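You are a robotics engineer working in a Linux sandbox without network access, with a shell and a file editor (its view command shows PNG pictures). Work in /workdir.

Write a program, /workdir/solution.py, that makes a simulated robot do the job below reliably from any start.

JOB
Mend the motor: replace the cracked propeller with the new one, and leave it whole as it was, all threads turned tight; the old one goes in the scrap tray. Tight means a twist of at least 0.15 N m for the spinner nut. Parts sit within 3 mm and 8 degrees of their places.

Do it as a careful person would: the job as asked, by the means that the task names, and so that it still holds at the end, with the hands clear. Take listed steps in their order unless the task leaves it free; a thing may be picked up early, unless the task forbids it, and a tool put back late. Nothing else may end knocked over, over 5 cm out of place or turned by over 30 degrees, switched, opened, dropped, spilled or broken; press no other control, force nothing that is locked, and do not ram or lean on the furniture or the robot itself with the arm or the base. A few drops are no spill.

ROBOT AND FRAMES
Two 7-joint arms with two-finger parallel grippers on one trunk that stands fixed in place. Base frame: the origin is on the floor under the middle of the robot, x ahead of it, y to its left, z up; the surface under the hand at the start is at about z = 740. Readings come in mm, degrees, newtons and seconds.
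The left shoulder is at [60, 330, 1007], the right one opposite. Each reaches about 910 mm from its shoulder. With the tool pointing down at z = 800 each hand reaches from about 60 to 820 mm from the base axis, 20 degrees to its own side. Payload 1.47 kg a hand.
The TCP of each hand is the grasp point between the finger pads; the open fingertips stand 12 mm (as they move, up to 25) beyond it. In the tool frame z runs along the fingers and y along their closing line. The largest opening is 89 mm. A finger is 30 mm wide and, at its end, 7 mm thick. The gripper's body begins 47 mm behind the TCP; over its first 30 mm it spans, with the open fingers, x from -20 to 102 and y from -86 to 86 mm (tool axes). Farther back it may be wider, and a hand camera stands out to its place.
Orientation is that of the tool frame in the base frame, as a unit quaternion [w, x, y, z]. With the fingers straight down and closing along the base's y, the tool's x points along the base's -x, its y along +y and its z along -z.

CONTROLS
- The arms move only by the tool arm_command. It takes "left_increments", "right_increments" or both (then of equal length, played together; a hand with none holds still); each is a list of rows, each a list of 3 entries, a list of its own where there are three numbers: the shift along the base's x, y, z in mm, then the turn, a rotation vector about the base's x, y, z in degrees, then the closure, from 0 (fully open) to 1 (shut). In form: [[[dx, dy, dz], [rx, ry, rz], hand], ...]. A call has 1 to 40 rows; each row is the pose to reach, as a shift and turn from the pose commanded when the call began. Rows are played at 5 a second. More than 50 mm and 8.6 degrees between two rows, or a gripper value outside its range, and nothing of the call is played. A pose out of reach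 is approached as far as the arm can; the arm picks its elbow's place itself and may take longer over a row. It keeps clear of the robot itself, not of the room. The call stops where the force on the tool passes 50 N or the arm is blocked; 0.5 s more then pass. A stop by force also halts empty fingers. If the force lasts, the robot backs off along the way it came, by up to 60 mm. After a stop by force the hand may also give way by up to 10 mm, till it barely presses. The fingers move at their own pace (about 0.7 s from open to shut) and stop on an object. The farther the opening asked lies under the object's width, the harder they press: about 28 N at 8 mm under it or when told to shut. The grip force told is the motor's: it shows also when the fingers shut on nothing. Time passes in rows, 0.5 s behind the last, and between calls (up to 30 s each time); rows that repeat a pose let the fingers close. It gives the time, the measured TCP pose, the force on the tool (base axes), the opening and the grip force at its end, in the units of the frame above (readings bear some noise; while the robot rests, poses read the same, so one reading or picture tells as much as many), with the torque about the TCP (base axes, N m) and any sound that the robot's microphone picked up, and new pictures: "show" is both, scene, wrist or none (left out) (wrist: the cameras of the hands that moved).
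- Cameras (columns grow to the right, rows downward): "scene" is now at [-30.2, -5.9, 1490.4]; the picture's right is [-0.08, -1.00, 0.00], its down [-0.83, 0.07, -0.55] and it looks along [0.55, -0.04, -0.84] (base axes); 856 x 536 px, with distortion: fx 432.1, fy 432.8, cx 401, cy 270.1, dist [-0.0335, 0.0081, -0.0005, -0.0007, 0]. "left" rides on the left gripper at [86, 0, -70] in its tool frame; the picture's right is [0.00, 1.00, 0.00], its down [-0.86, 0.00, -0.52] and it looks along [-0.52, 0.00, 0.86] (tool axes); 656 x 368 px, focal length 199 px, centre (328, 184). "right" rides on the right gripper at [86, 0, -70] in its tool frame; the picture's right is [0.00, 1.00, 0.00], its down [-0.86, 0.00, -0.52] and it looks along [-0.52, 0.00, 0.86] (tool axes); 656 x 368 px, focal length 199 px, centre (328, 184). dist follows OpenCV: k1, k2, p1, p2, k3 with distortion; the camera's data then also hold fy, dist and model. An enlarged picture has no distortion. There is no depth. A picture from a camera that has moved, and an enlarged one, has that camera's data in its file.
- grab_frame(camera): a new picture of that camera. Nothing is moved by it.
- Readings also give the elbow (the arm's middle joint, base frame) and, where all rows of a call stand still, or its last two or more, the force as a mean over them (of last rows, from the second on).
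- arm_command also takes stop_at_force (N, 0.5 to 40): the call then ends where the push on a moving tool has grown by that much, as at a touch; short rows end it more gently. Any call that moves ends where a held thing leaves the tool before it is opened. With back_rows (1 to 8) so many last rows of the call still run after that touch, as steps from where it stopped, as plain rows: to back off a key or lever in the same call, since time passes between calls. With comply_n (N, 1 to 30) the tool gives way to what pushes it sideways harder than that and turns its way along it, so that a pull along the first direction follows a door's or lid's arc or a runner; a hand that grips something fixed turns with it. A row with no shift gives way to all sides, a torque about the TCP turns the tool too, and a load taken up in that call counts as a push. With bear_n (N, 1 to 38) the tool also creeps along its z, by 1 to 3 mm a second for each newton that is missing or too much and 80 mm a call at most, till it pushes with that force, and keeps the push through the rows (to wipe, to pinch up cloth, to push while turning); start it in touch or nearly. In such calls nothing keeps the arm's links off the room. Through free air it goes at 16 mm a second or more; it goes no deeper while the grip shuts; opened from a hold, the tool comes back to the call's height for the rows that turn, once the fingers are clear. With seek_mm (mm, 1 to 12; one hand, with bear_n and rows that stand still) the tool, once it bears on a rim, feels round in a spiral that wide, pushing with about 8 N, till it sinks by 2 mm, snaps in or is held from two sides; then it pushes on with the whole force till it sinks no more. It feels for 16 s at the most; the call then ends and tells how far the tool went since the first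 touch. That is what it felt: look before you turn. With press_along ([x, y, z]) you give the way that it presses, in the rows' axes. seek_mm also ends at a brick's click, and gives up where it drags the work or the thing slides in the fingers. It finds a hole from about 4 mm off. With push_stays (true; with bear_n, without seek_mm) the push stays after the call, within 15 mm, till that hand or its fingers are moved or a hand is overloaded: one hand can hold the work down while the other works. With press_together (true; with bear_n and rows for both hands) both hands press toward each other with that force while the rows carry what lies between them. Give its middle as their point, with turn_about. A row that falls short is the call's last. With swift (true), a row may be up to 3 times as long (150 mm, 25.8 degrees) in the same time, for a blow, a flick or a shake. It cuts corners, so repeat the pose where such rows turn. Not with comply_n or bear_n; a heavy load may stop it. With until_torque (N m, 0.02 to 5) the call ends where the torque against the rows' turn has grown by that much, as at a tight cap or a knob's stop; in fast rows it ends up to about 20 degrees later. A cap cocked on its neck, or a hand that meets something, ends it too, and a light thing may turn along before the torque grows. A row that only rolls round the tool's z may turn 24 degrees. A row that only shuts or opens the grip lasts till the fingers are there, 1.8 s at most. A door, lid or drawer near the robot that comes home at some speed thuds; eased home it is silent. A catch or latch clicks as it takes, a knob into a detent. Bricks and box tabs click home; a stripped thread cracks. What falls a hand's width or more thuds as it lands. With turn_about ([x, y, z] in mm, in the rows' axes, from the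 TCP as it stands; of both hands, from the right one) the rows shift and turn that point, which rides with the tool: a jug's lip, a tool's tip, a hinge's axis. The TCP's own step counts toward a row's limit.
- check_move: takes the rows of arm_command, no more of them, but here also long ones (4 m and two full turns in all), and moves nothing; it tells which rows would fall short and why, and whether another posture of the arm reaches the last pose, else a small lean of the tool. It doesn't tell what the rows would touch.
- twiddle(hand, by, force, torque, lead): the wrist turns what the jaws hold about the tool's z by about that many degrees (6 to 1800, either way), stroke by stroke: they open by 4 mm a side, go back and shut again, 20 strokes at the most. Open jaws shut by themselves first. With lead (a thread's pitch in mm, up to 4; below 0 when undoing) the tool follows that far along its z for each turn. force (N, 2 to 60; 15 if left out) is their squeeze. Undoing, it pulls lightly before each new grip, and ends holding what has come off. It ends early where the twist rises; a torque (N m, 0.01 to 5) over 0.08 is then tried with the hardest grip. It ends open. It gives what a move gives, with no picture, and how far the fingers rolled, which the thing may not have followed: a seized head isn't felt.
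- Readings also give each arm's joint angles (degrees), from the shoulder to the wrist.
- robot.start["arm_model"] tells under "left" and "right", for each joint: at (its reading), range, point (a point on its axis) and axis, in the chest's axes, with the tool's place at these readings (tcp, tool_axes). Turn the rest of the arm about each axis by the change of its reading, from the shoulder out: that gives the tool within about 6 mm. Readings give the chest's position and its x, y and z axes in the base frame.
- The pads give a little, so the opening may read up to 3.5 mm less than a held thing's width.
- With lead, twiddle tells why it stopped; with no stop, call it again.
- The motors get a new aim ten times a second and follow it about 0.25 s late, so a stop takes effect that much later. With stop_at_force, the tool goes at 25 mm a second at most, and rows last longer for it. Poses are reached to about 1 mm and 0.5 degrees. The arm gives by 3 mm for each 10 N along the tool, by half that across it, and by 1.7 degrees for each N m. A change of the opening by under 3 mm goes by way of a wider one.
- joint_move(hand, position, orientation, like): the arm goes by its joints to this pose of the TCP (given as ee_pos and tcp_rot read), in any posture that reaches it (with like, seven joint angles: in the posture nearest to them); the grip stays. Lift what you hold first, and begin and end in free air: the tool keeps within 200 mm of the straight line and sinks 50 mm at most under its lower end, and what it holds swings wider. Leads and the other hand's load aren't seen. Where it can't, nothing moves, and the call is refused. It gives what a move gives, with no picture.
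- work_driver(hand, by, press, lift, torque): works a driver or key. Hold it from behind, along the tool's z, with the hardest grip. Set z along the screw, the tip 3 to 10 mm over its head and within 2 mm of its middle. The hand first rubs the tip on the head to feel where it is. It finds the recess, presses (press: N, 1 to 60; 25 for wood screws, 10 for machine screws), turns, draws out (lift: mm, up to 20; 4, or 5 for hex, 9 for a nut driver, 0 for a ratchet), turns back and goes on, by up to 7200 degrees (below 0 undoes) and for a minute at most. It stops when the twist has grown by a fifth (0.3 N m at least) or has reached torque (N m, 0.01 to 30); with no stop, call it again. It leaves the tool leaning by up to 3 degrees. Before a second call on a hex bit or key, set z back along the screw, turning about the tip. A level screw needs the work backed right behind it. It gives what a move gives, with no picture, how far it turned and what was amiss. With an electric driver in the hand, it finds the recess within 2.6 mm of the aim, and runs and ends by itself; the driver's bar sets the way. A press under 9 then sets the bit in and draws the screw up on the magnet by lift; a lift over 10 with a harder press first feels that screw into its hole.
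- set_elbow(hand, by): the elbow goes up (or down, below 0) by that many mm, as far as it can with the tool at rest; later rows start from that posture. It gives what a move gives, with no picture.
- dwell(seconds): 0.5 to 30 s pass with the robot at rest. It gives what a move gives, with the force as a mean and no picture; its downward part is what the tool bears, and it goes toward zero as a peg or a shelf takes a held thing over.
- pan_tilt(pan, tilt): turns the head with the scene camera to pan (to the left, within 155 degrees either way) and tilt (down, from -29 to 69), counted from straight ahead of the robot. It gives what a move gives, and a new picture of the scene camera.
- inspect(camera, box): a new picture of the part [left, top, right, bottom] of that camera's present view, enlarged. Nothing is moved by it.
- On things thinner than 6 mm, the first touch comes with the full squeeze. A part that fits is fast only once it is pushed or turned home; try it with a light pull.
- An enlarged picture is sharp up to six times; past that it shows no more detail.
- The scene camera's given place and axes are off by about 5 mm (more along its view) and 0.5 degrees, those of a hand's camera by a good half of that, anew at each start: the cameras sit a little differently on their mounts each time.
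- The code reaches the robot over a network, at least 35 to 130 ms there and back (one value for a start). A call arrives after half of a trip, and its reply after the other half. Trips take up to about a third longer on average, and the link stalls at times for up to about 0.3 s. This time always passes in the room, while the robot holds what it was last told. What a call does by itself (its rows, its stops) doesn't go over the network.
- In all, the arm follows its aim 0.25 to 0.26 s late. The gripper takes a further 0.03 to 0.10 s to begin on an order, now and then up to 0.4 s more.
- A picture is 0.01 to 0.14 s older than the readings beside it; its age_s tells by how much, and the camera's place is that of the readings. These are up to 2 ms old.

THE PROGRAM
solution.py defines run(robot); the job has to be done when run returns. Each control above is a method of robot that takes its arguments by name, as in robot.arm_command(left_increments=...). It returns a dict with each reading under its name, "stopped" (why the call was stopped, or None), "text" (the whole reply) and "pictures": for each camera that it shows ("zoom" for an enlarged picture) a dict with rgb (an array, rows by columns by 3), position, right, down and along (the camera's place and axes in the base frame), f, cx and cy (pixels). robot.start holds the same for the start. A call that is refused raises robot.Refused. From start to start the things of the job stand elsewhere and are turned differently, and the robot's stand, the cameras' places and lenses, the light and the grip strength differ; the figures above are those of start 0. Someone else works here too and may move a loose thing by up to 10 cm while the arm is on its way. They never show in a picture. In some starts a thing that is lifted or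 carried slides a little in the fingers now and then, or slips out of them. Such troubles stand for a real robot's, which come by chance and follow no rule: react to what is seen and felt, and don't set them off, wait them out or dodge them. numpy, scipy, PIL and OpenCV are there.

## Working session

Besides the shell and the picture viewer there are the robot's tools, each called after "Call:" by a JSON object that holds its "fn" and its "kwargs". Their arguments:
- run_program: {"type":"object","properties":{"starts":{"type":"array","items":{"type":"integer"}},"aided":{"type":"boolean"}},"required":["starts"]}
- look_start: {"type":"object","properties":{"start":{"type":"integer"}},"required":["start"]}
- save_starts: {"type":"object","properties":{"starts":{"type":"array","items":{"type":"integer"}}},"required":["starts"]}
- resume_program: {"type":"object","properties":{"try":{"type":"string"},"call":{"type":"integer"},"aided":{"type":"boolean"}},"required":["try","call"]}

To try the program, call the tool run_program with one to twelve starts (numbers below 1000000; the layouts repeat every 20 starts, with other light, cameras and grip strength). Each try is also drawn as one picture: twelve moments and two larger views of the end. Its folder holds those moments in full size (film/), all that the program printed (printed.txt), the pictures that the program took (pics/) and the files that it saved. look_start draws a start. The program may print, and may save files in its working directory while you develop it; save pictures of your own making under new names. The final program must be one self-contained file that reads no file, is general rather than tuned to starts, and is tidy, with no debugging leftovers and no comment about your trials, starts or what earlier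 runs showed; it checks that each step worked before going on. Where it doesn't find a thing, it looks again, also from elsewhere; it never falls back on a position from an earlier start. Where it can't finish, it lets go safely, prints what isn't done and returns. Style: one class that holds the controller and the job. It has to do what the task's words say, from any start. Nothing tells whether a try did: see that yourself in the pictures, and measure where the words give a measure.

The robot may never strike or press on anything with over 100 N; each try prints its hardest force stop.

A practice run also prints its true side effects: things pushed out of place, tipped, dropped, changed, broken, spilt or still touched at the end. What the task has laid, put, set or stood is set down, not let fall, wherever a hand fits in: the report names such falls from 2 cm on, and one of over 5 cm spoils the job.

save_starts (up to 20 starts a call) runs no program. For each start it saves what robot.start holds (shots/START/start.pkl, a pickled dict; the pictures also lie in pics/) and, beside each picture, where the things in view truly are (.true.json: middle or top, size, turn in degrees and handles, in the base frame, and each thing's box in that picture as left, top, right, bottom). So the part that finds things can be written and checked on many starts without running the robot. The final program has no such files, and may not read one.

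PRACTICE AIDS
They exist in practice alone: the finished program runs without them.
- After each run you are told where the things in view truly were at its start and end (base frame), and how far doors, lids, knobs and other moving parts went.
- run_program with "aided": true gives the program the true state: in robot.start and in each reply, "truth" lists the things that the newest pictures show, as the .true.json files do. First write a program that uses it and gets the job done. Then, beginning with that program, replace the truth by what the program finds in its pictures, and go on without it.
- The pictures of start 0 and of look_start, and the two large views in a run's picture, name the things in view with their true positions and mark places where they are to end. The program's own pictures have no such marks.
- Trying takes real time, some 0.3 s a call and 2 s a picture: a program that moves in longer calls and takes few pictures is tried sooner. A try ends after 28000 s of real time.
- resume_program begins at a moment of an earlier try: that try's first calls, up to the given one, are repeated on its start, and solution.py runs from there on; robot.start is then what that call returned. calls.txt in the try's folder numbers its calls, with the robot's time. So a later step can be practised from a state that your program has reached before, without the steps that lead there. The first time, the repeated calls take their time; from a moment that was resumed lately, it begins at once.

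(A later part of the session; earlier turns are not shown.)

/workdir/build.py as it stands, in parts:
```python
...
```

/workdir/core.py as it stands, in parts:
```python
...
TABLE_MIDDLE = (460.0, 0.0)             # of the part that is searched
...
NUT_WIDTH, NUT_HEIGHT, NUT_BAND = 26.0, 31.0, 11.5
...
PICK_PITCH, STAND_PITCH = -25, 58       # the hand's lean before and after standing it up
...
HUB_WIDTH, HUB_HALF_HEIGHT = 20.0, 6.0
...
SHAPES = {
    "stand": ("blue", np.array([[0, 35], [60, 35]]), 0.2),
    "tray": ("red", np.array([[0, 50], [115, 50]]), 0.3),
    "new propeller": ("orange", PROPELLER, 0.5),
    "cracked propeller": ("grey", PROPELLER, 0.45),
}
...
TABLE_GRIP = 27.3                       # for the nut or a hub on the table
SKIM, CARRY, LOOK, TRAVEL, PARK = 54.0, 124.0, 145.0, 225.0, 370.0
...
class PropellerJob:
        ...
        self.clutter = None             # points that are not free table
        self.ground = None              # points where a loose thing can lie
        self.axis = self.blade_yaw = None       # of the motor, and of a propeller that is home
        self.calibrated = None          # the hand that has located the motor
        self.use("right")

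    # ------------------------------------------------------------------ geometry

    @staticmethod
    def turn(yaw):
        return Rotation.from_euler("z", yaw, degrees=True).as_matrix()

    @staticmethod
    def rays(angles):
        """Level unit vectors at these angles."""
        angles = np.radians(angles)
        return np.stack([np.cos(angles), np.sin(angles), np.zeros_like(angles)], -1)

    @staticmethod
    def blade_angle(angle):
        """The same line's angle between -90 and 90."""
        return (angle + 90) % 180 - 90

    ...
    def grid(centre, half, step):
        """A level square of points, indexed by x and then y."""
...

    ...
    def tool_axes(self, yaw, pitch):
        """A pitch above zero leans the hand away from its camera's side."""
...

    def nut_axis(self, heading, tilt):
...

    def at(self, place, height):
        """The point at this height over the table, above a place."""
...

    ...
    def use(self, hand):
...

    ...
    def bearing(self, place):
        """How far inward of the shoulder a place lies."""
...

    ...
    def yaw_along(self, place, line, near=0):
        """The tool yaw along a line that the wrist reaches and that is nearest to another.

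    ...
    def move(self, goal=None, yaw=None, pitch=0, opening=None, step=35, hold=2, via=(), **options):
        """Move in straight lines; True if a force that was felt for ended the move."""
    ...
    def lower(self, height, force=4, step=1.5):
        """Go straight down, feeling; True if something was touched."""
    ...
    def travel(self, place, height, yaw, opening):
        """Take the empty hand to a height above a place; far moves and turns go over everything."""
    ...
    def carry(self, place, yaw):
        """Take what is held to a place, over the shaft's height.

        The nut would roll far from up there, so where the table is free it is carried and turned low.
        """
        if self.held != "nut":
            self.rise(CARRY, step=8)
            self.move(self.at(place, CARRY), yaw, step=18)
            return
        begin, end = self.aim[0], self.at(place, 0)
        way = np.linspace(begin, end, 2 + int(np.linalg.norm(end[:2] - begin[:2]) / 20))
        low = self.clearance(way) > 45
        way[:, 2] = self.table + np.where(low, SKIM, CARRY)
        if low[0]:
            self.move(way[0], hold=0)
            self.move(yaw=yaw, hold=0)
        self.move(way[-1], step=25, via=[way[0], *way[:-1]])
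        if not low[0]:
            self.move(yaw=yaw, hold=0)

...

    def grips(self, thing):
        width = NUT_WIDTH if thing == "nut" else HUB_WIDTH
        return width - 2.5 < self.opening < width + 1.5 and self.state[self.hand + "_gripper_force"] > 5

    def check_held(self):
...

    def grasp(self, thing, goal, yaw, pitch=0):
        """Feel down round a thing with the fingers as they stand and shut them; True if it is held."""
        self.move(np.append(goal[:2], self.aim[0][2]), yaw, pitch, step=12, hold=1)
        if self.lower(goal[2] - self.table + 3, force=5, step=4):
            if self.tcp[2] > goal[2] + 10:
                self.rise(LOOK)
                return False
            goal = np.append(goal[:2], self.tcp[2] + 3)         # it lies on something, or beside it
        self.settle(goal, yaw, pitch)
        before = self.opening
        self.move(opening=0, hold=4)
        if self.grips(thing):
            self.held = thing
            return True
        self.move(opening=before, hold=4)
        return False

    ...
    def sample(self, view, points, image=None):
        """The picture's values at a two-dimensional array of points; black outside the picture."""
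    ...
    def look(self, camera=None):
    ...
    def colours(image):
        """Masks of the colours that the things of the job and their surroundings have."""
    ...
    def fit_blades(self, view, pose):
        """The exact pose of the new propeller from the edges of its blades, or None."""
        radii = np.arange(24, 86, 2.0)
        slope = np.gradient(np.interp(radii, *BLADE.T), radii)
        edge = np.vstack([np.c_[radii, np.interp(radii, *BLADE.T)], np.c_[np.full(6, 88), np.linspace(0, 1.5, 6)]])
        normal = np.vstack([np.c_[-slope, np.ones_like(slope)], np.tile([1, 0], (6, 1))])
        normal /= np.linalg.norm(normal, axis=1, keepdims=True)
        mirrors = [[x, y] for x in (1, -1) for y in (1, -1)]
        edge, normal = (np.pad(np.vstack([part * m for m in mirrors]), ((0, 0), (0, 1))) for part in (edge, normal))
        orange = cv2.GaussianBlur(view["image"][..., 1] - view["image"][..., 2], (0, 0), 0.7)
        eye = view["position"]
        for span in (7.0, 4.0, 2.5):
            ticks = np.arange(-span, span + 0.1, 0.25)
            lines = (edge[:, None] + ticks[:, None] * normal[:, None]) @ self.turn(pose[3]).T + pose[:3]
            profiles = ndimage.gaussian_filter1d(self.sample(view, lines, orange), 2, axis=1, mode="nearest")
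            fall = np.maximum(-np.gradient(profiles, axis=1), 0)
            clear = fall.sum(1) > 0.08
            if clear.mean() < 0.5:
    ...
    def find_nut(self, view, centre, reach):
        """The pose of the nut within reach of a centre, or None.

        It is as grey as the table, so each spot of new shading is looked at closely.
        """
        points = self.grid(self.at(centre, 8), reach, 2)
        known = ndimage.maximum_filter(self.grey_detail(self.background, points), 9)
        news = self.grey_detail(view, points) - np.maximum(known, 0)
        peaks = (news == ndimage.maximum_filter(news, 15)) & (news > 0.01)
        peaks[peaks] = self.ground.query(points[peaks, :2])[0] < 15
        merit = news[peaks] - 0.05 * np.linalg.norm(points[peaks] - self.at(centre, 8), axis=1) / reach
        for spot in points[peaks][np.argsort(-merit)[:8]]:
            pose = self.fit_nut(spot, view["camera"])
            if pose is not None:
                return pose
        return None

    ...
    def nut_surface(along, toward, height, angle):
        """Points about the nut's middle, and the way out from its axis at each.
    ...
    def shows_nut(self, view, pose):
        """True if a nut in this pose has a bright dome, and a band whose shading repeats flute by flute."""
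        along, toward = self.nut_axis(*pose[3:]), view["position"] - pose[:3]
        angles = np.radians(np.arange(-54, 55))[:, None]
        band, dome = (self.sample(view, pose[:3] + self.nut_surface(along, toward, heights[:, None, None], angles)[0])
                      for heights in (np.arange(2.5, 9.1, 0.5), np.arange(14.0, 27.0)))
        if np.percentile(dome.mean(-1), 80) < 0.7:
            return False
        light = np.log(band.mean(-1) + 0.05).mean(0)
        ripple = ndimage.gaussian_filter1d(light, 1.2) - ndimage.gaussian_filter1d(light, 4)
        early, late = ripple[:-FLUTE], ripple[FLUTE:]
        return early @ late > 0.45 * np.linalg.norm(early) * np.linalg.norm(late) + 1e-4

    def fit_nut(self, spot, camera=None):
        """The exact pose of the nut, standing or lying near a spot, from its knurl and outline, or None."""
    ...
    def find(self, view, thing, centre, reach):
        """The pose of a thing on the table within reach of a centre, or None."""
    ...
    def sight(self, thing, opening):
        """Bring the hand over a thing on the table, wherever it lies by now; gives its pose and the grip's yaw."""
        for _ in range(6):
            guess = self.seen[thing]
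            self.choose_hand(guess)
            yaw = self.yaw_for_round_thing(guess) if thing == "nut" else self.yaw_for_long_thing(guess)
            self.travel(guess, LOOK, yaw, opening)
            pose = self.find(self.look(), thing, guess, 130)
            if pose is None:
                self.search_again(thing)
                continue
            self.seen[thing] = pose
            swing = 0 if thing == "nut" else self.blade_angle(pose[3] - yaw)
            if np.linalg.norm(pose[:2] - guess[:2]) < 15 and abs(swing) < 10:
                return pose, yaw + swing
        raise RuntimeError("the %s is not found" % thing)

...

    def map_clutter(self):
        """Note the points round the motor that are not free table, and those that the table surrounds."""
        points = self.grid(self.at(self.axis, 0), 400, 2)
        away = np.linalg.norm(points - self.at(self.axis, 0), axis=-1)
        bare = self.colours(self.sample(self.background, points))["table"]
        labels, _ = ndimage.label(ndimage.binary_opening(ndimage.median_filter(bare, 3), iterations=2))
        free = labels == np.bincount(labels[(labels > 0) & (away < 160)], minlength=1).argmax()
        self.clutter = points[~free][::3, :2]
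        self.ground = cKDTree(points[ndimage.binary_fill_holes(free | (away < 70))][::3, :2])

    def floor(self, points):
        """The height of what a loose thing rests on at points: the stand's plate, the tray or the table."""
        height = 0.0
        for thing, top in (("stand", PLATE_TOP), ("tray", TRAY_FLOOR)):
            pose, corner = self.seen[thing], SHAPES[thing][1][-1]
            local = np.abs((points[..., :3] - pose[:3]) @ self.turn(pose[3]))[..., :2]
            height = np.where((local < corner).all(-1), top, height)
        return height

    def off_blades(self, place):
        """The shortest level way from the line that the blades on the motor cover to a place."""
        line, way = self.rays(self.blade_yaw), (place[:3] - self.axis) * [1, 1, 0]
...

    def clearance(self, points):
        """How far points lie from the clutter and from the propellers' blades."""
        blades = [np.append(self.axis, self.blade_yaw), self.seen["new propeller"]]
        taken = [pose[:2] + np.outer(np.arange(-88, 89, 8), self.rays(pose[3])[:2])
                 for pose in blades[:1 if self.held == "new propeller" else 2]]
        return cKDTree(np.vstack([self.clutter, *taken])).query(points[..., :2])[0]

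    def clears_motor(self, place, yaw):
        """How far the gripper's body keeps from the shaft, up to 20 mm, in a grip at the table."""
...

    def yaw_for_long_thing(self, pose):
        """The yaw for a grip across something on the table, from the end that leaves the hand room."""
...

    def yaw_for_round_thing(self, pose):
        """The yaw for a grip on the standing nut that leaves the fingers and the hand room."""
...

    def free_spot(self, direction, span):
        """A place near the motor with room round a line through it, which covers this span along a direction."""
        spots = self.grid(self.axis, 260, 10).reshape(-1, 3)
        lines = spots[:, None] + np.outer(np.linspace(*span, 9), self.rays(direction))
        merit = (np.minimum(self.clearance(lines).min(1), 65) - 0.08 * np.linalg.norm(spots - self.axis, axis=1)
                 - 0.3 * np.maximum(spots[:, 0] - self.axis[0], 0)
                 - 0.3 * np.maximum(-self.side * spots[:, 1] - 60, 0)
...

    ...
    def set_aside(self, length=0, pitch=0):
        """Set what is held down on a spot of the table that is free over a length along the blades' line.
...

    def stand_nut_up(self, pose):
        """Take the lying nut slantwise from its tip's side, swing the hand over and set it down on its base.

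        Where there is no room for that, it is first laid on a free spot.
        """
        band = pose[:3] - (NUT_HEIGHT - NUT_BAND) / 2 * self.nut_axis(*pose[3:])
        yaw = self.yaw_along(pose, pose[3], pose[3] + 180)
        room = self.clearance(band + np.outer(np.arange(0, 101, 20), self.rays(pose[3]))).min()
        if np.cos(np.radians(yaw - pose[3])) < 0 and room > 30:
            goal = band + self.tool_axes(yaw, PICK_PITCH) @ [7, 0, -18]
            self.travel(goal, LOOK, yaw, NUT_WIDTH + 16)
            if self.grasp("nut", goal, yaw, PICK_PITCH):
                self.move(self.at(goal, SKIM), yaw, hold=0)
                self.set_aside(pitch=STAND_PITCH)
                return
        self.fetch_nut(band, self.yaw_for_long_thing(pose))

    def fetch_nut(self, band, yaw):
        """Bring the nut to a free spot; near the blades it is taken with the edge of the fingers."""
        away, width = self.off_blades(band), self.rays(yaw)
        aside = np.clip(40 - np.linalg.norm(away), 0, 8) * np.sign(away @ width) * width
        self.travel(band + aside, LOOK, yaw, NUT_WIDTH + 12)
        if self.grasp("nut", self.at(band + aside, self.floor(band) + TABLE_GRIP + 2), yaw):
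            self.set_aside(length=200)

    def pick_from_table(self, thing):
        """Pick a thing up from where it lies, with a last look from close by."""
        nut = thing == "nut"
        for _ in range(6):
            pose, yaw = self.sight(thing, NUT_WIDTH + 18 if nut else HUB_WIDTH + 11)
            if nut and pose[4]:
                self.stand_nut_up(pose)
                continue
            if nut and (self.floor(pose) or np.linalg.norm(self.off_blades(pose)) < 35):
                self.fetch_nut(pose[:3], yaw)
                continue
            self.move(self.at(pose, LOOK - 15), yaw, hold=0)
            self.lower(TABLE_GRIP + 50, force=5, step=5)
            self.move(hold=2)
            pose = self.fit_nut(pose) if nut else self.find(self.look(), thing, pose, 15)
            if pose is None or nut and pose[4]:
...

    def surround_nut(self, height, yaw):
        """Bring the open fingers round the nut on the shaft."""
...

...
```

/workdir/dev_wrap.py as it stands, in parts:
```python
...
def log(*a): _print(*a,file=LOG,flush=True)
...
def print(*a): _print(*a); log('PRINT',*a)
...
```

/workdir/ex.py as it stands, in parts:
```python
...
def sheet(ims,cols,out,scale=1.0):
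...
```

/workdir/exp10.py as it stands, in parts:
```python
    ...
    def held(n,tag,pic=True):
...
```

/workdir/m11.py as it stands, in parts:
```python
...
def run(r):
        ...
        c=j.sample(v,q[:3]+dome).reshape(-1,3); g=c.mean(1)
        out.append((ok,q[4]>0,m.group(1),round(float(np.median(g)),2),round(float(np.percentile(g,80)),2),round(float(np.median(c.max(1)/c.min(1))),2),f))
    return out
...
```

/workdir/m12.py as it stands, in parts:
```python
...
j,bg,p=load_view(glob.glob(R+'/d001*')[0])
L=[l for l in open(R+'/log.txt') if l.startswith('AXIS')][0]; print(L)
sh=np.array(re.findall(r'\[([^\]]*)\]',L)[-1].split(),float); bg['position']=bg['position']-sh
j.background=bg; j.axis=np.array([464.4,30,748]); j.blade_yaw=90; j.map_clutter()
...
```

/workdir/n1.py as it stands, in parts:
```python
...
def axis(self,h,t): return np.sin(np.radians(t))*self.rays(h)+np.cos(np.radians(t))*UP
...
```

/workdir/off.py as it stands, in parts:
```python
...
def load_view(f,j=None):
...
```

View /workdir/tmp/a.png

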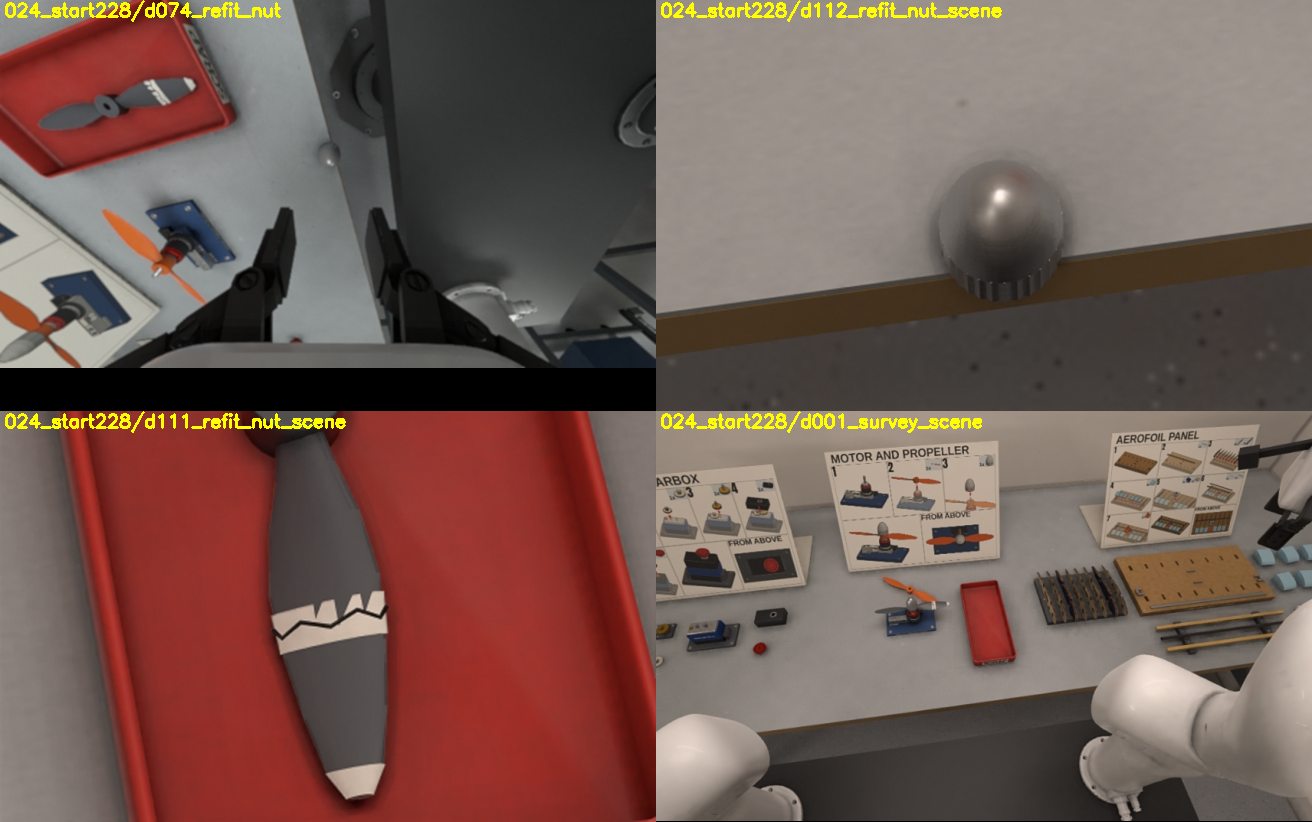

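View /workdir/tmp/b.png

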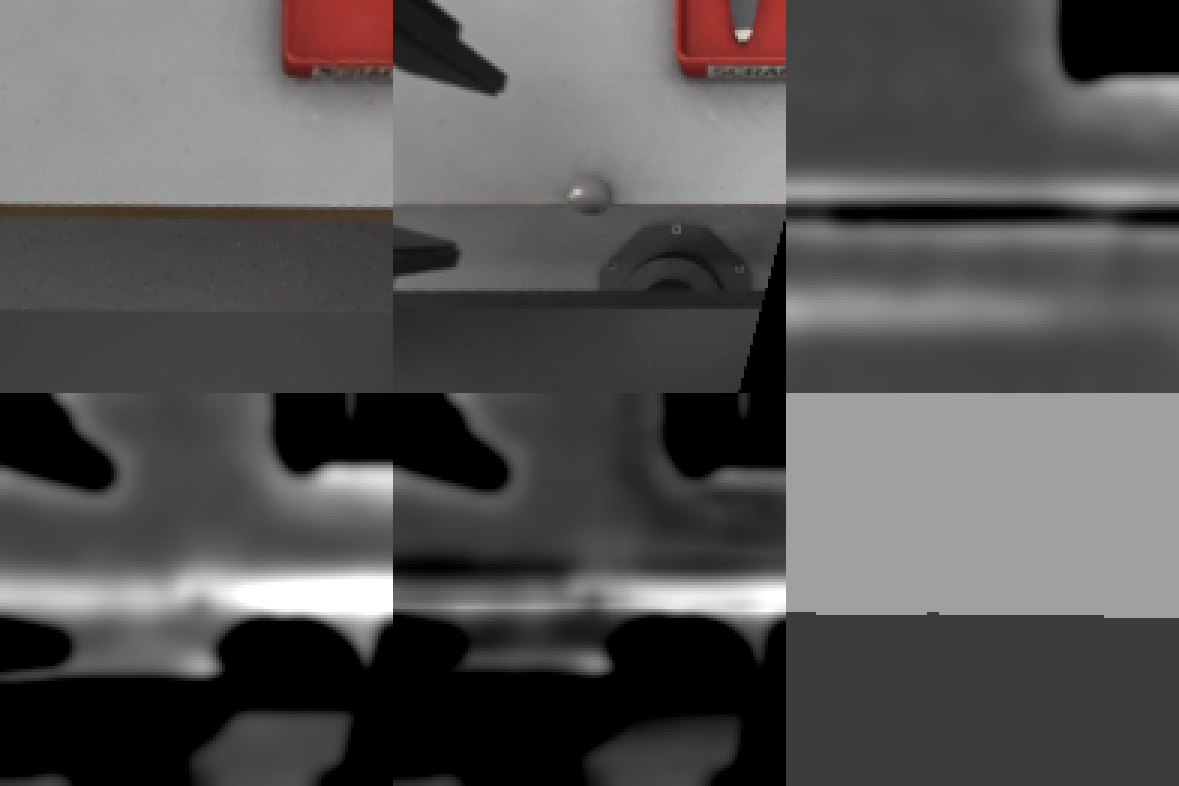

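```bash
cd /workdir; sed -i 's/round(float(np.median(g)),2),round(float(np.percentile(g,80)),2),round(float(np.median(c.max(1)\/c.min(1))),2)/round(float(np.percentile(g,80)-np.percentile(g,20)),2),round(float(np.percentile(g,80)),2),round(float(2*np.percentile(g,80)-np.percentile(g,20)),2)/; s/02\[013\]/02[0134]/' m11.py; python3 m11.py | cut -c1-900; python3 - <<'E'
from off import *
j,v,p=load_view(glob.glob('runs/024_start228/d112*')[0])
j.look_closely=lambda *a:v
def sh(view,q):
    dome,_=j.nut_surface(j.nut_axis(*q[3:]),v['position']-q[:3],np.arange(14,27,1.)[:,None,None],np.radians(np.arange(-50,51,5))[:,None])
    g=j.sample(v,q[:3]+dome).mean(-1); print(q,np.percentile(g,[20,50,80]))
j.shows_nut=sh; j.fit_nut(np.array([246,-32,748.]))
E
```

```text
True False 222 min [0.03 0.74 0.81] 5% [0.06 0.8  0.86] med [0.11 0.87 0.97] max [0.42 1.2  1.51]
True True 130 min [0.02 0.77 0.79] 5% [0.07 0.8  0.9 ] med [0.22 0.94 1.18] max [0.53 1.32 1.85]
False False 7 min [0.01 0.51 0.52] 5% [0.01 0.53 0.54] med [0.02 0.6  0.62] max [0.03 0.65 0.67]
[(np.False_, np.False_, 'l', 0.02, 0.65, 0.67, 'runs/023_start220/d606_refit_nut.pkl'), (np.False_, np.False_, 'l', 0.02, 0.59, 0.61, 'runs/023_start223/d037_remove_nut.pkl'), (np.False_, np.False_, 'l', 0.02, 0.57, 0.6, 'runs/023_start223/d235_remove_nut.pkl'), (np.False_, np.False_, 'r', 0.01, 0.64, 0.65, 'runs/023_start227/d034_remove_nut.pkl'), (np.False_, np.False_, 'r', 0.02, 0.6, 0.62, 'runs/023_start239/d028_remove_nut.pkl'), (np.False_, np.False_, 'r', 0.01, 0.51, 0.52, 'runs/023_start239/d077_remove_nut.pkl'), (np.False_, np.False_, 'l', 0.03, 0.6, 0.63, 'runs/023_start239/d159_remove_nut.pkl')]
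[(np.True_, np.True_, 'l', 0.02, 0.77, 0.79, 'runs/024_start228/d019_remove_nut.pkl'), (np.True_, np.True_, 'l', 0.03, 0.77, 0.8, 'runs/023_start220/d037_refit_nut.pkl'), (np.True_, np.False_, 'l', 0.03, 0.83, 0.86, 'runs/024_start224/d038_refit_nut.pkl'), (np.True_, np.False_, 'r', 0.04, 0.8, 0.85, 'runs/021_start213/d022_refit_nut.pkl'), (np.True_, np.True_, 'l', 0.04, 0.8, 0.84, 'runs/021_start218/d010_remove_nut.pkl'), (np.True_, np.False_, 'l', 0.04, 0.78, 0.83, 'runs/024_start224/d030_refit_nut.pkl')]
[241.25 -33.5  755.5    0.     0.  ] [0.29 0.38 0.5 ]
[244.25 -36.5  752.2  324.   104.  ] [0.73 0.82 0.9 ]
```

```bash
cd /workdir; python3 - <<'E'
s=open('core.py').read()
def rep(a,b):
    global s
    assert s.count(a)==1,(s.count(a),a); s=s.replace(a,b)
def between(a,b,new):
    global s
    i=s.index(a); k=s.index(b,i); s=s[:i]+new+s[k:]
rep('''        """True if a nut in this pose has a bright dome, and a band whose shading repeats flute by flute."""''',
'''        """True if a nut in this pose has a shiny dome, and a band whose shading repeats flute by flute."""''')
rep('''        if np.percentile(dome.mean(-1), 80) < 0.7:
            return False''','''        dark, bright = np.percentile(dome.mean(-1), [20, 80])
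        if bright < min(0.72, dark + 0.08):
            return False''')
rep('''        It is as grey as the table, so each spot of new shading is looked at closely.''',
'''        It is as grey as the table, so the centre and each spot of new shading are looked at closely.''')
rep('''        for spot in points[peaks][np.argsort(-merit)[:8]]:''','''        for spot in [centre, *points[peaks][np.argsort(-merit)[:8]]]:''')
rep('''        mirrors = [[x, y] for x in (1, -1) for y in (1, -1)]
        edge, normal = (np.pad(np.vstack([part * m for m in mirrors]), ((0, 0), (0, 1))) for part in (edge, normal))
''','''        edge, normal = self.mirrored(edge), self.mirrored(normal)
''')
rep('''    @staticmethod
    def reach(place, side):''','''    @staticmethod
    def mirrored(quarter):
        """Level points in all four quadrants, from the x and y of those in one."""
        return np.pad(np.vstack([quarter * [x, y] for x in (1, -1) for y in (1, -1)]), ((0, 0), (0, 1)))

    @staticmethod
    def reach(place, side):''')
between("    def map_clutter(self):","    def floor(self, points):",'''    def outline(self, thing, pose):
        """Points all round a flat thing."""
        corners = SHAPES[thing][1]
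        quarter = np.linspace(corners, np.vstack([corners[1:], corners[-1] * [1, 0]]), 24).reshape(-1, 2)
        return (self.mirrored(quarter) @ self.turn(pose[3]).T + pose[:3])[:, :2]

    def outlines(self):
        """Those of the blades on the motor, the tray and the new propeller, unless that is held."""
        loose = [thing for thing in ("tray", "new propeller") if thing != self.held]
        return [self.outline("new propeller", np.append(self.axis, self.blade_yaw)),
                *(self.outline(thing, self.seen[thing]) for thing in loose)]

    def map_clutter(self):
        """Note what stands round the things of the job or is off the table, and where a loose thing can lie."""
        points = self.grid(self.at(self.axis, 0), 400, 2)
        away = np.linalg.norm(points - self.at(self.axis, 0), axis=-1)
        bare = self.colours(self.sample(self.background, points))["table"]
        labels, _ = ndimage.label(ndimage.binary_opening(ndimage.median_filter(bare, 3), iterations=2))
        free = labels == np.bincount(labels[(labels > 0) & (away < 160)], minlength=1).argmax()
        self.ground = cKDTree(points[ndimage.binary_fill_holes(free | (away < 70))][::3, :2])
        self.clutter = points[~free & (self.floor(points) == 0)][::3, :2]
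        for outline, margin in zip(self.outlines(), (65, 30, 20)):
            self.clutter = self.clutter[cKDTree(outline).query(self.clutter)[0] > margin]

''')
between("    def off_blades(self, place):","    def clears_motor(",'''    def clearance(self, points):
        """How far points lie from the clutter, the tray's rim and the propellers' blades."""
        return cKDTree(np.vstack([self.clutter, *self.outlines()])).query(points[..., :2])[0]

''')
between("    def yaw_for_round_thing(self, pose):","    def free_spot(",'''    def grip_for_nut(self, pose):
        """The yaw of a grip from above that leaves the fingers and the hand most room, and its shift.

        The fingers are shifted along their width where nothing else gives them room.
        """
        lying = len(pose) > 4 and pose[4] > 0
        yaws = [self.yaw_along(pose, line, near) for line in range(0, 180, 10) for near in (0, 180)]
        liking = np.array([max(self.clears_motor(pose, yaw), -10) / 4 - abs(self.side * yaw - 90) / 60
                           + 3 * lying * np.cos(np.radians(2 * (yaw - pose[3]))) for yaw in yaws])
        fingers = self.mirrored(np.array([[x, y] for x in (0, 5, 10, 15) for y in (22, 29, 36)]))
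        for shifts in ([0], [-8, 8]):
            grips = [(yaw, shift * self.rays(yaw)) for shift in shifts for yaw in yaws]
            room = self.clearance(np.array([fingers @ self.turn(yaw).T + shift for yaw, shift in grips])
                                  + pose[:3]).min(1)
            best = np.argmax(2 * np.minimum(room, 12) + np.tile(liking, len(shifts)))
            if room[best] > 5:
                break
        return grips[best]

''')
rep('''        merit = (np.minimum(self.clearance(lines).min(1), 65) - 0.08 * np.linalg.norm(spots - self.axis, axis=1)
''','''        away = np.linalg.norm(spots - self.axis, axis=1)
        merit = (np.minimum(self.clearance(lines).min(1), 70) - 100 * self.floor(spots)
                 - 0.08 * away - np.maximum(100 - away, 0)
''')
rep("        low = self.clearance(way) > 45\n","        low = (self.clearance(way) > 45) & (self.floor(way) == 0)\n")
rep('''            yaw = self.yaw_for_round_thing(guess) if thing == "nut" else self.yaw_for_long_thing(guess)''',
'''            yaw = self.grip_for_nut(guess)[0] if thing == "nut" else self.yaw_for_long_thing(guess)''')
rep('''    def grips(self, thing):
        width = NUT_WIDTH if thing == "nut" else HUB_WIDTH
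        return width - 2.5 < self.opening < width + 1.5 and self.state[self.hand + "_gripper_force"] > 5
''','''    def grips(self, thing, slack=2):
        width = NUT_WIDTH if thing == "nut" else HUB_WIDTH
        return abs(self.opening + 0.5 - width) < slack and self.state[self.hand + "_gripper_force"] > 5
''')
rep("    def grasp(self, thing, goal, yaw, pitch=0):","    def grasp(self, thing, goal, yaw, pitch=0, slack=2):")
rep("        if self.grips(thing):\n            self.held = thing","        if self.grips(thing, slack):\n            self.held = thing")
between("    def stand_nut_up(self, pose):","    def surround_nut(",'''    def stand_nut_up(self, pose):
        """Take the lying nut slantwise from its tip's side, swing the hand over and set it down on its base.

        False if there is no room for that or the grip fails.
        """
        band = pose[:3] - (NUT_HEIGHT - NUT_BAND) / 2 * self.nut_axis(*pose[3:])
        yaw = self.yaw_along(pose, pose[3], pose[3] + 180)
        room = self.clearance(band + np.outer(np.arange(0, 101, 20), self.rays(pose[3]))).min()
        if np.cos(np.radians(yaw - pose[3])) > 0 or room < 40 or self.floor(band):
            return False
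        goal = band + self.tool_axes(yaw, PICK_PITCH) @ [7, 0, -18]
        self.travel(goal, LOOK, yaw, NUT_WIDTH + 16)
        if not self.grasp("nut", goal, yaw, PICK_PITCH):
            return False
        self.move(self.at(goal, SKIM), yaw, hold=0)
        self.set_aside(pitch=STAND_PITCH)
        return True

    def fetch_nut(self, pose):
        """Take the nut from above in whatever way there is room for, and put it on a free spot."""
        yaw, shift = self.grip_for_nut(pose)
        goal = self.at(pose[:3] - 4 * self.nut_axis(*pose[3:]) + shift, self.floor(pose) + TABLE_GRIP + 1)
        self.travel(goal, LOOK, yaw, NUT_WIDTH + 18)
        if self.grasp("nut", goal, yaw, slack=9):
            self.set_aside(length=200)

    def pick_from_table(self, thing):
        """Pick a thing up from where it lies, with a last look from close by."""
        nut = thing == "nut"
        for _ in range(6):
            pose, yaw = self.sight(thing, NUT_WIDTH + 18 if nut else HUB_WIDTH + 11)
            if nut and (pose[4] or self.floor(pose) or self.grip_for_nut(pose)[1].any()):
                if not (pose[4] and self.stand_nut_up(pose)):
                    self.fetch_nut(pose)
                continue
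            self.move(self.at(pose, LOOK - 15), yaw, hold=0)
            self.lower(TABLE_GRIP + 50, force=5, step=5)
            self.move(hold=2)
            pose = self.fit_nut(pose) if nut else self.find(self.look(), thing, pose, 15)
            if pose is None or nut and pose[4]:
                continue
            self.seen[thing] = pose
            if self.grasp(thing, self.at(pose, TABLE_GRIP), yaw if nut else yaw + self.blade_angle(pose[3] - yaw)):
                return
        raise RuntimeError("the %s could not be picked up" % thing)

''')
open('core.py','w').write(s)
E
cat > m13.py <<'E'
from off import *
ims=[]
for R in ['024_start236','024_start227','024_start228','024_start223','024_start225','024_start239']:
    R='runs/'+R; T=open(R+'/log.txt').read()
    j,bg,p=load_view(glob.glob(R+'/d001*')[0])
    L=[l for l in T.split('\n') if l.startswith('AXIS')][0]
    br=re.findall(r'\[([^\]]*)\]',L); sh=np.array(br[-1].split(),float); bg['position']=bg['position']-sh
    j.background=bg; j.axis=np.array(br[0].split(),float); j.blade_yaw=90; j.use(L.split()[1])
    for t in('stand','tray','new propeller'): j.seen[t]=j.find(bg,t,TABLE_MIDDLE,420)
    j.map_clutter()
    c=j.at(j.axis,0); pts=j.grid(c,300,1.5); im=np.clip(j.sample(bg,pts)*150,0,255).astype(np.uint8)
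    px=lambda q:(int((q[1]-c[1])/1.5+200),int((q[0]-c[0])/1.5+200))
    for q in j.clutter: cv2.circle(im,px(q),0,(255,0,255))
    for q in np.vstack(j.outlines()): cv2.circle(im,px(q),0,(0,255,0))
    for col,(d,sp) in zip([(255,255,0),(0,255,255),(0,0,255)],[(90,(0,0)),(90,(-100,100)),(j.side*(265-j.bearing(j.axis)),(0,110))]):
        s_=j.free_spot(d,sp); cv2.circle(im,px(s_),8,col,2); cv2.line(im,px(s_+sp[0]*j.rays(d)),px(s_+sp[1]*j.rays(d)),col)
    t0=time.time()
    for q in [j.axis+[-25,41,0],j.axis+[35,-107,0],j.axis+[-21,107,0],j.axis+[-30,-140,0],j.axis+[30,-20,0],j.axis+[-100,0,0]]:
        y,sf=j.grip_for_nut(np.append(q,[348,104*(q[0]!=j.axis[0]-100)]))
        cv2.circle(im,px(q),8,(255,255,255),1)
        for w in(-25,25): cv2.line(im,px(q+sf+j.turn(y)@[-15,w,0]),px(q+sf+j.turn(y)@[15,w,0]),(0,0,0),3)
    print(R,j.hand,y,sf,time.time()-t0)
    ims.append(im[::-1,::-1].copy())
sheet(ims,3,'tmp/a.png',1.25)
E
python3 m13.py
```

```text
runs/024_start236 left 30 [0. 0. 0.] 0.26899290084838867
runs/024_start227 right -90 [ 0. -0.  0.] 0.25336384773254395
runs/024_start228 left 90 [0. 0. 0.] 0.13168907165527344
runs/024_start223 left 90 [0. 0. 0.] 0.15224242210388184
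runs/024_start225 right -90 [ 0. -0.  0.] 0.14830970764160156
runs/024_start239 right -90 [ 0. -0.  0.] 0.16289925575256348
```

View /workdir/tmp/a.png

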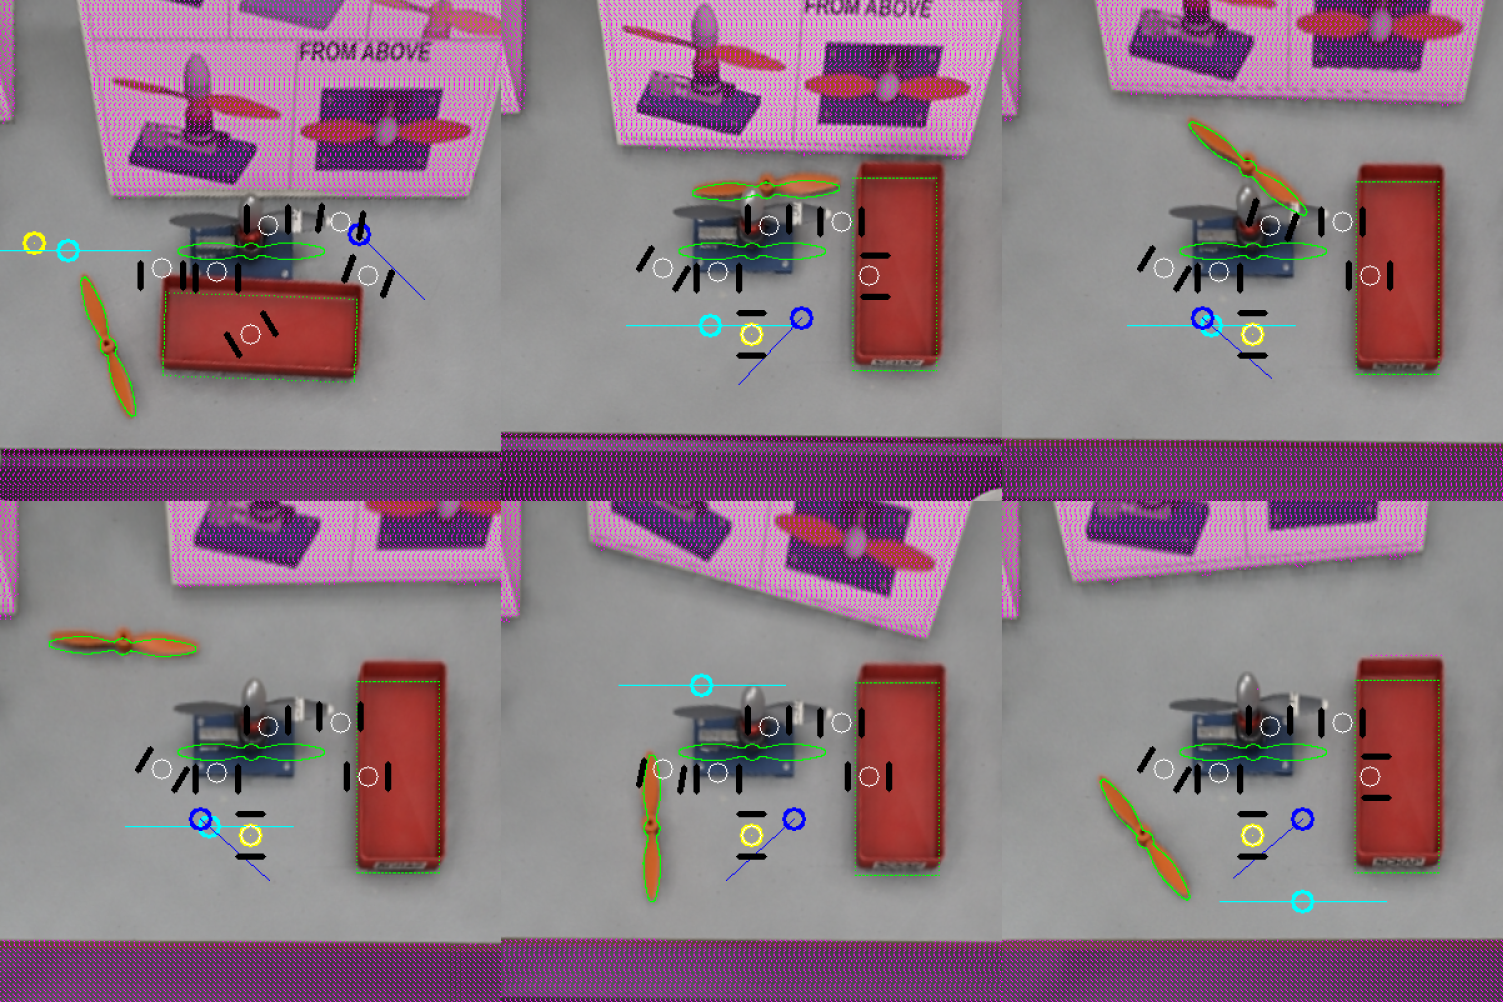

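```bash
cd /workdir; python3 - <<'E'
s=open('core.py').read()
def rep(a,b):
    global s
    assert s.count(a)==1,(s.count(a),a); s=s.replace(a,b)
rep("for x in (0, 5, 10, 15) for y in (22, 29, 36)]))","for x in range(0, 16, 5) for y in range(0, 36, 5)]))")
rep('''        lines = spots[:, None] + np.outer(np.linspace(*span, 9), self.rays(direction))
''','''        ticks = np.linspace(*span, 9)
        lines = spots[:, None] + np.outer(ticks, self.rays(direction))
        room = (self.clearance(lines) + 0.25 * np.abs(ticks)).min(1)
''')
rep("np.minimum(self.clearance(lines).min(1), 70) - 100 * self.floor(spots)\n                 - 0.08 * away - np.maximum(100 - away, 0)","np.minimum(room, 60) - 100 * self.floor(spots) - 0.08 * away - np.maximum(100 - away, 0)")
rep("or room < 40 or","or room < 30 or")
open('core.py','w').write(s)
E
python3 m13.py
```

```text
runs/024_start236 left 90 [0. 0. 0.] 0.35829734802246094
runs/024_start227 right -90 [ 0. -0.  0.] 0.33671998977661133
runs/024_start228 left 90 [0. 0. 0.] 0.38197922706604004
runs/024_start223 left 90 [0. 0. 0.] 0.21344327926635742
runs/024_start225 right -90 [ 0. -0.  0.] 0.36612462997436523
runs/024_start239 right -90 [ 0. -0.  0.] 0.4176914691925049
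```

View /workdir/tmp/a.png

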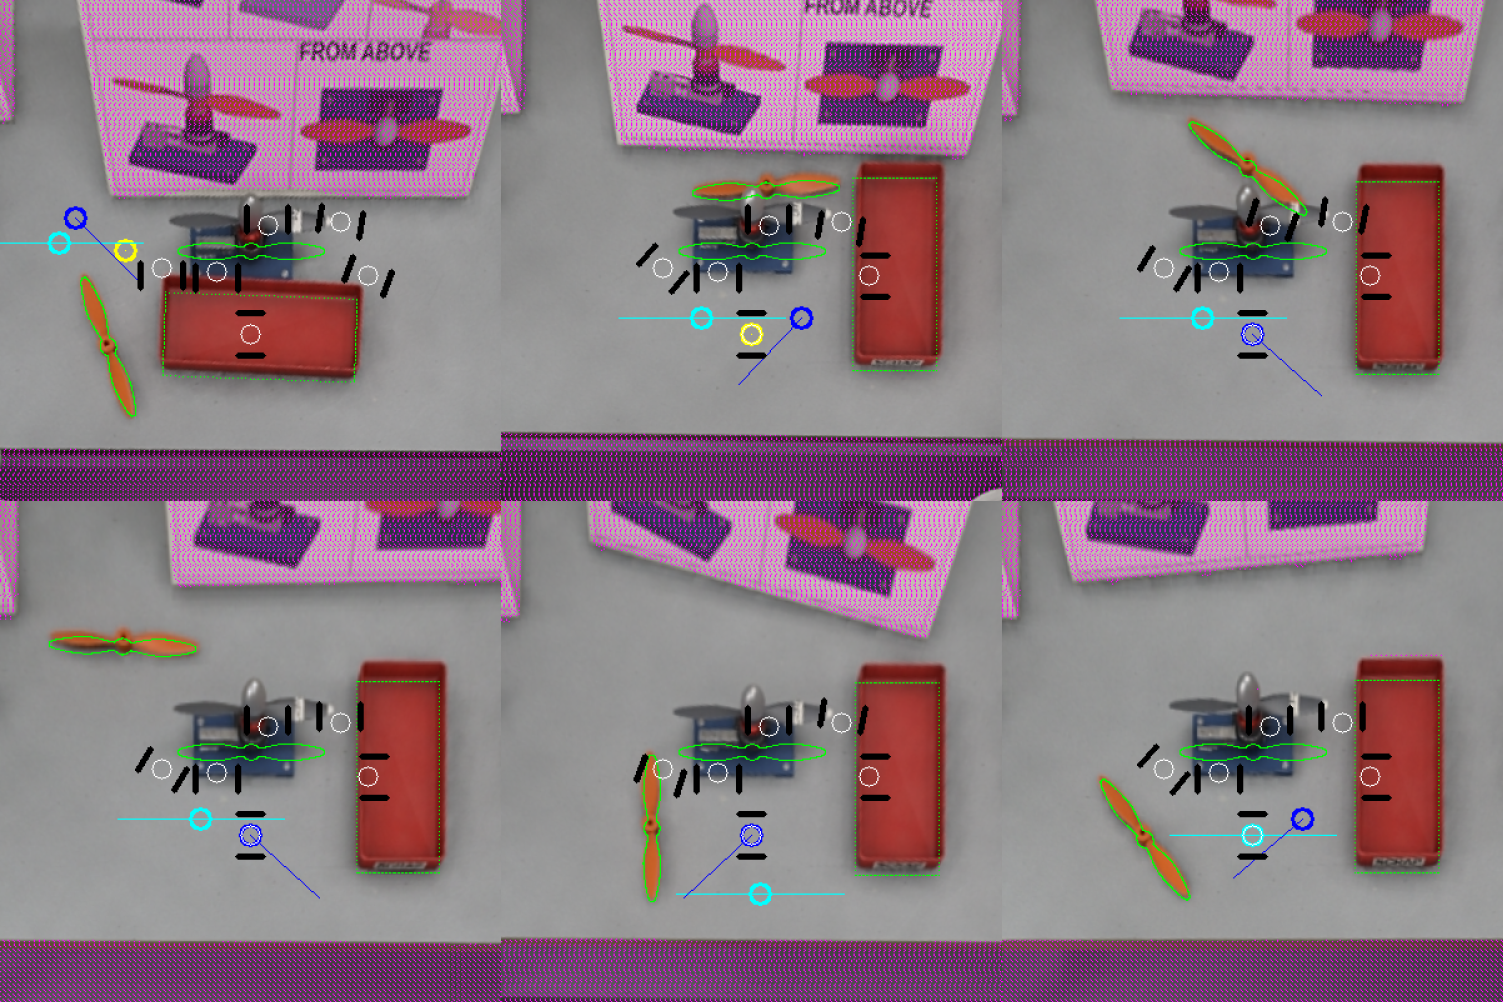

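```bash
cd /workdir; python3 - <<'E'
s=open('core.py').read()
def rep(a,b):
    global s
    assert s.count(a)==1,(s.count(a),a); s=s.replace(a,b)
def between(a,b,new):
    global s
    i=s.index(a); k=s.index(b,i); s=s[:i]+new+s[k:]
between("    def grip_for_nut(self, pose):","    def free_spot(",'''    def grip_for_nut(self, pose):
        """The grip from above that leaves most room: its yaw, and a shift along the fingers' width."""
        lying = len(pose) > 4 and pose[4] > 0
        yaws = [self.yaw_along(pose, line, near) for line in range(0, 180, 10) for near in (0, 180)]
        grips = [(yaw, shift * self.rays(yaw)) for yaw in yaws for shift in (0, -8, 8)]
        jaws = self.mirrored(np.array([[x, y] for x in (3, 9, 15) for y in range(3, 34, 6)]))
        room = self.clearance(np.array([jaws @ self.turn(yaw).T + shift for yaw, shift in grips]) + pose[:3])
        liking = [max(self.clears_motor(pose, yaw), -10) / 4 - abs(self.side * yaw - 90) / 60 - 4 * shift.any()
                  + 3 * lying * np.cos(np.radians(2 * (yaw - pose[3]))) for yaw, shift in grips]
        return grips[np.argmax(liking - 60 * np.maximum(8 - room, 0).mean(1))]

''')
rep('''            self.set_aside(length=200)

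''','''            self.set_aside(length=200)
        else:
            fingers = goal + np.outer([-28, 28], self.rays(yaw + 90))
            self.clutter = np.vstack([self.clutter, fingers[:, :2]])

''')
open('core.py','w').write(s)
E
python3 m13.py; python3 build.py drops.py; grep -n "^#7[0-9] \|DROP" runs/024_start236/log.txt | cut -c1-60 | head -14; grep -A3 DROP runs/024_start227/log.txt | cut -c1-60 | tail -4;  grep -A3 DROP runs/023_start220/log.txt | cut -c1-60 | tail -4; grep -A3 DROP runs/024_start228/log.txt | cut -c1-60 | tail -4
```

```text
runs/024_start236 left 90 [0. 0. 0.] 0.3451094627380371
runs/024_start227 right -90 [ 0. -0.  0.] 0.3506801128387451
runs/024_start228 left 90 [0. 0. 0.] 0.33515381813049316
runs/024_start223 left 90 [0. 0. 0.] 0.38502001762390137
runs/024_start225 right -90 [ 0. -0.  0.] 0.42714452743530273
runs/024_start239 right -90 [ 0. -0.  0.] 0.512282133102417
53:DROP nut [414.7 197.  863.8] axis [415.  30.]
82:#70 mv {'stop_at_force': 5} l 302.3 [415.1 158.1 771.6] y
83:#71 mv  l 303.4 [414.9 158.4 768. ] y78.1 [0.2 0. ] F [-0
84:#72 mv  l 304.4 [415.8 159.  768. ] y78.2 [0.2 0. ] F [0.
85:#73 mv  l 305.4 [416.2 158.  769.3] y77.8 [-0.1 -0.2] F [
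86:#74 mv  l 307.2 [416.2 157.9 769.4] y77.8 [-0.1 -0.2] F [
87:#75 mv  l 313.0 [415.5 193.9 864.7] y77.9 [-0.2 -0.1] F [
88:DROP nut [415.5 193.9 864.7] axis [415.  30.]
90:#76 mv  l 314.8 [415.5 193.9 864.7] y77.9 [-0.2 -0.1] F [
91:#77 mv  l 315.6 [417.2 192.8 884.5] y77.9 [-0.4 -0.1] F [
92:#78 mv  l 317.6 [ 415.   194.9 1110.3] y77.8 [-0.1  0.1] 
93:#79 joint_move  l 319.3 [ 329.   581.1 1109.9] y129.9 [-0
DROP nut [354.4 -19.6 863.6] axis [415. -20.]
PRINT Setback: the nut slipped out of the fingers
#175 mv  r 490.4 [354.4 -19.6 863.6] y-40.1 [-0.2 -0.3] F [0
#176 mv  r 491.2 [354.8 -19.9 885.1] y-40.1 [-0.2 -0.3] F [-
DROP nut [436.9  22.6 863.6] axis [465. -20.]
PRINT Setback: the nut slipped out of the fingers
#217 mv  l 578.9 [436.9  22.6 863.6] y153.2 [0.1 0. ] F [-0.
#218 mv  l 579.7 [437.1  24.2 886.4] y153.2 [0.1 0.1] F [-0.
DROP nut [414.1  29.4 863.9] axis [464.  30.]
PRINT Setback: the nut slipped out of the fingers
#188 mv  l 527.2 [414.1  29.4 863.9] y199.9 [-0.2  0. ] F [-
#189 mv  l 528.0 [413.7  29.  884.7] y199.9 [-0.2  0.2] F [0
```

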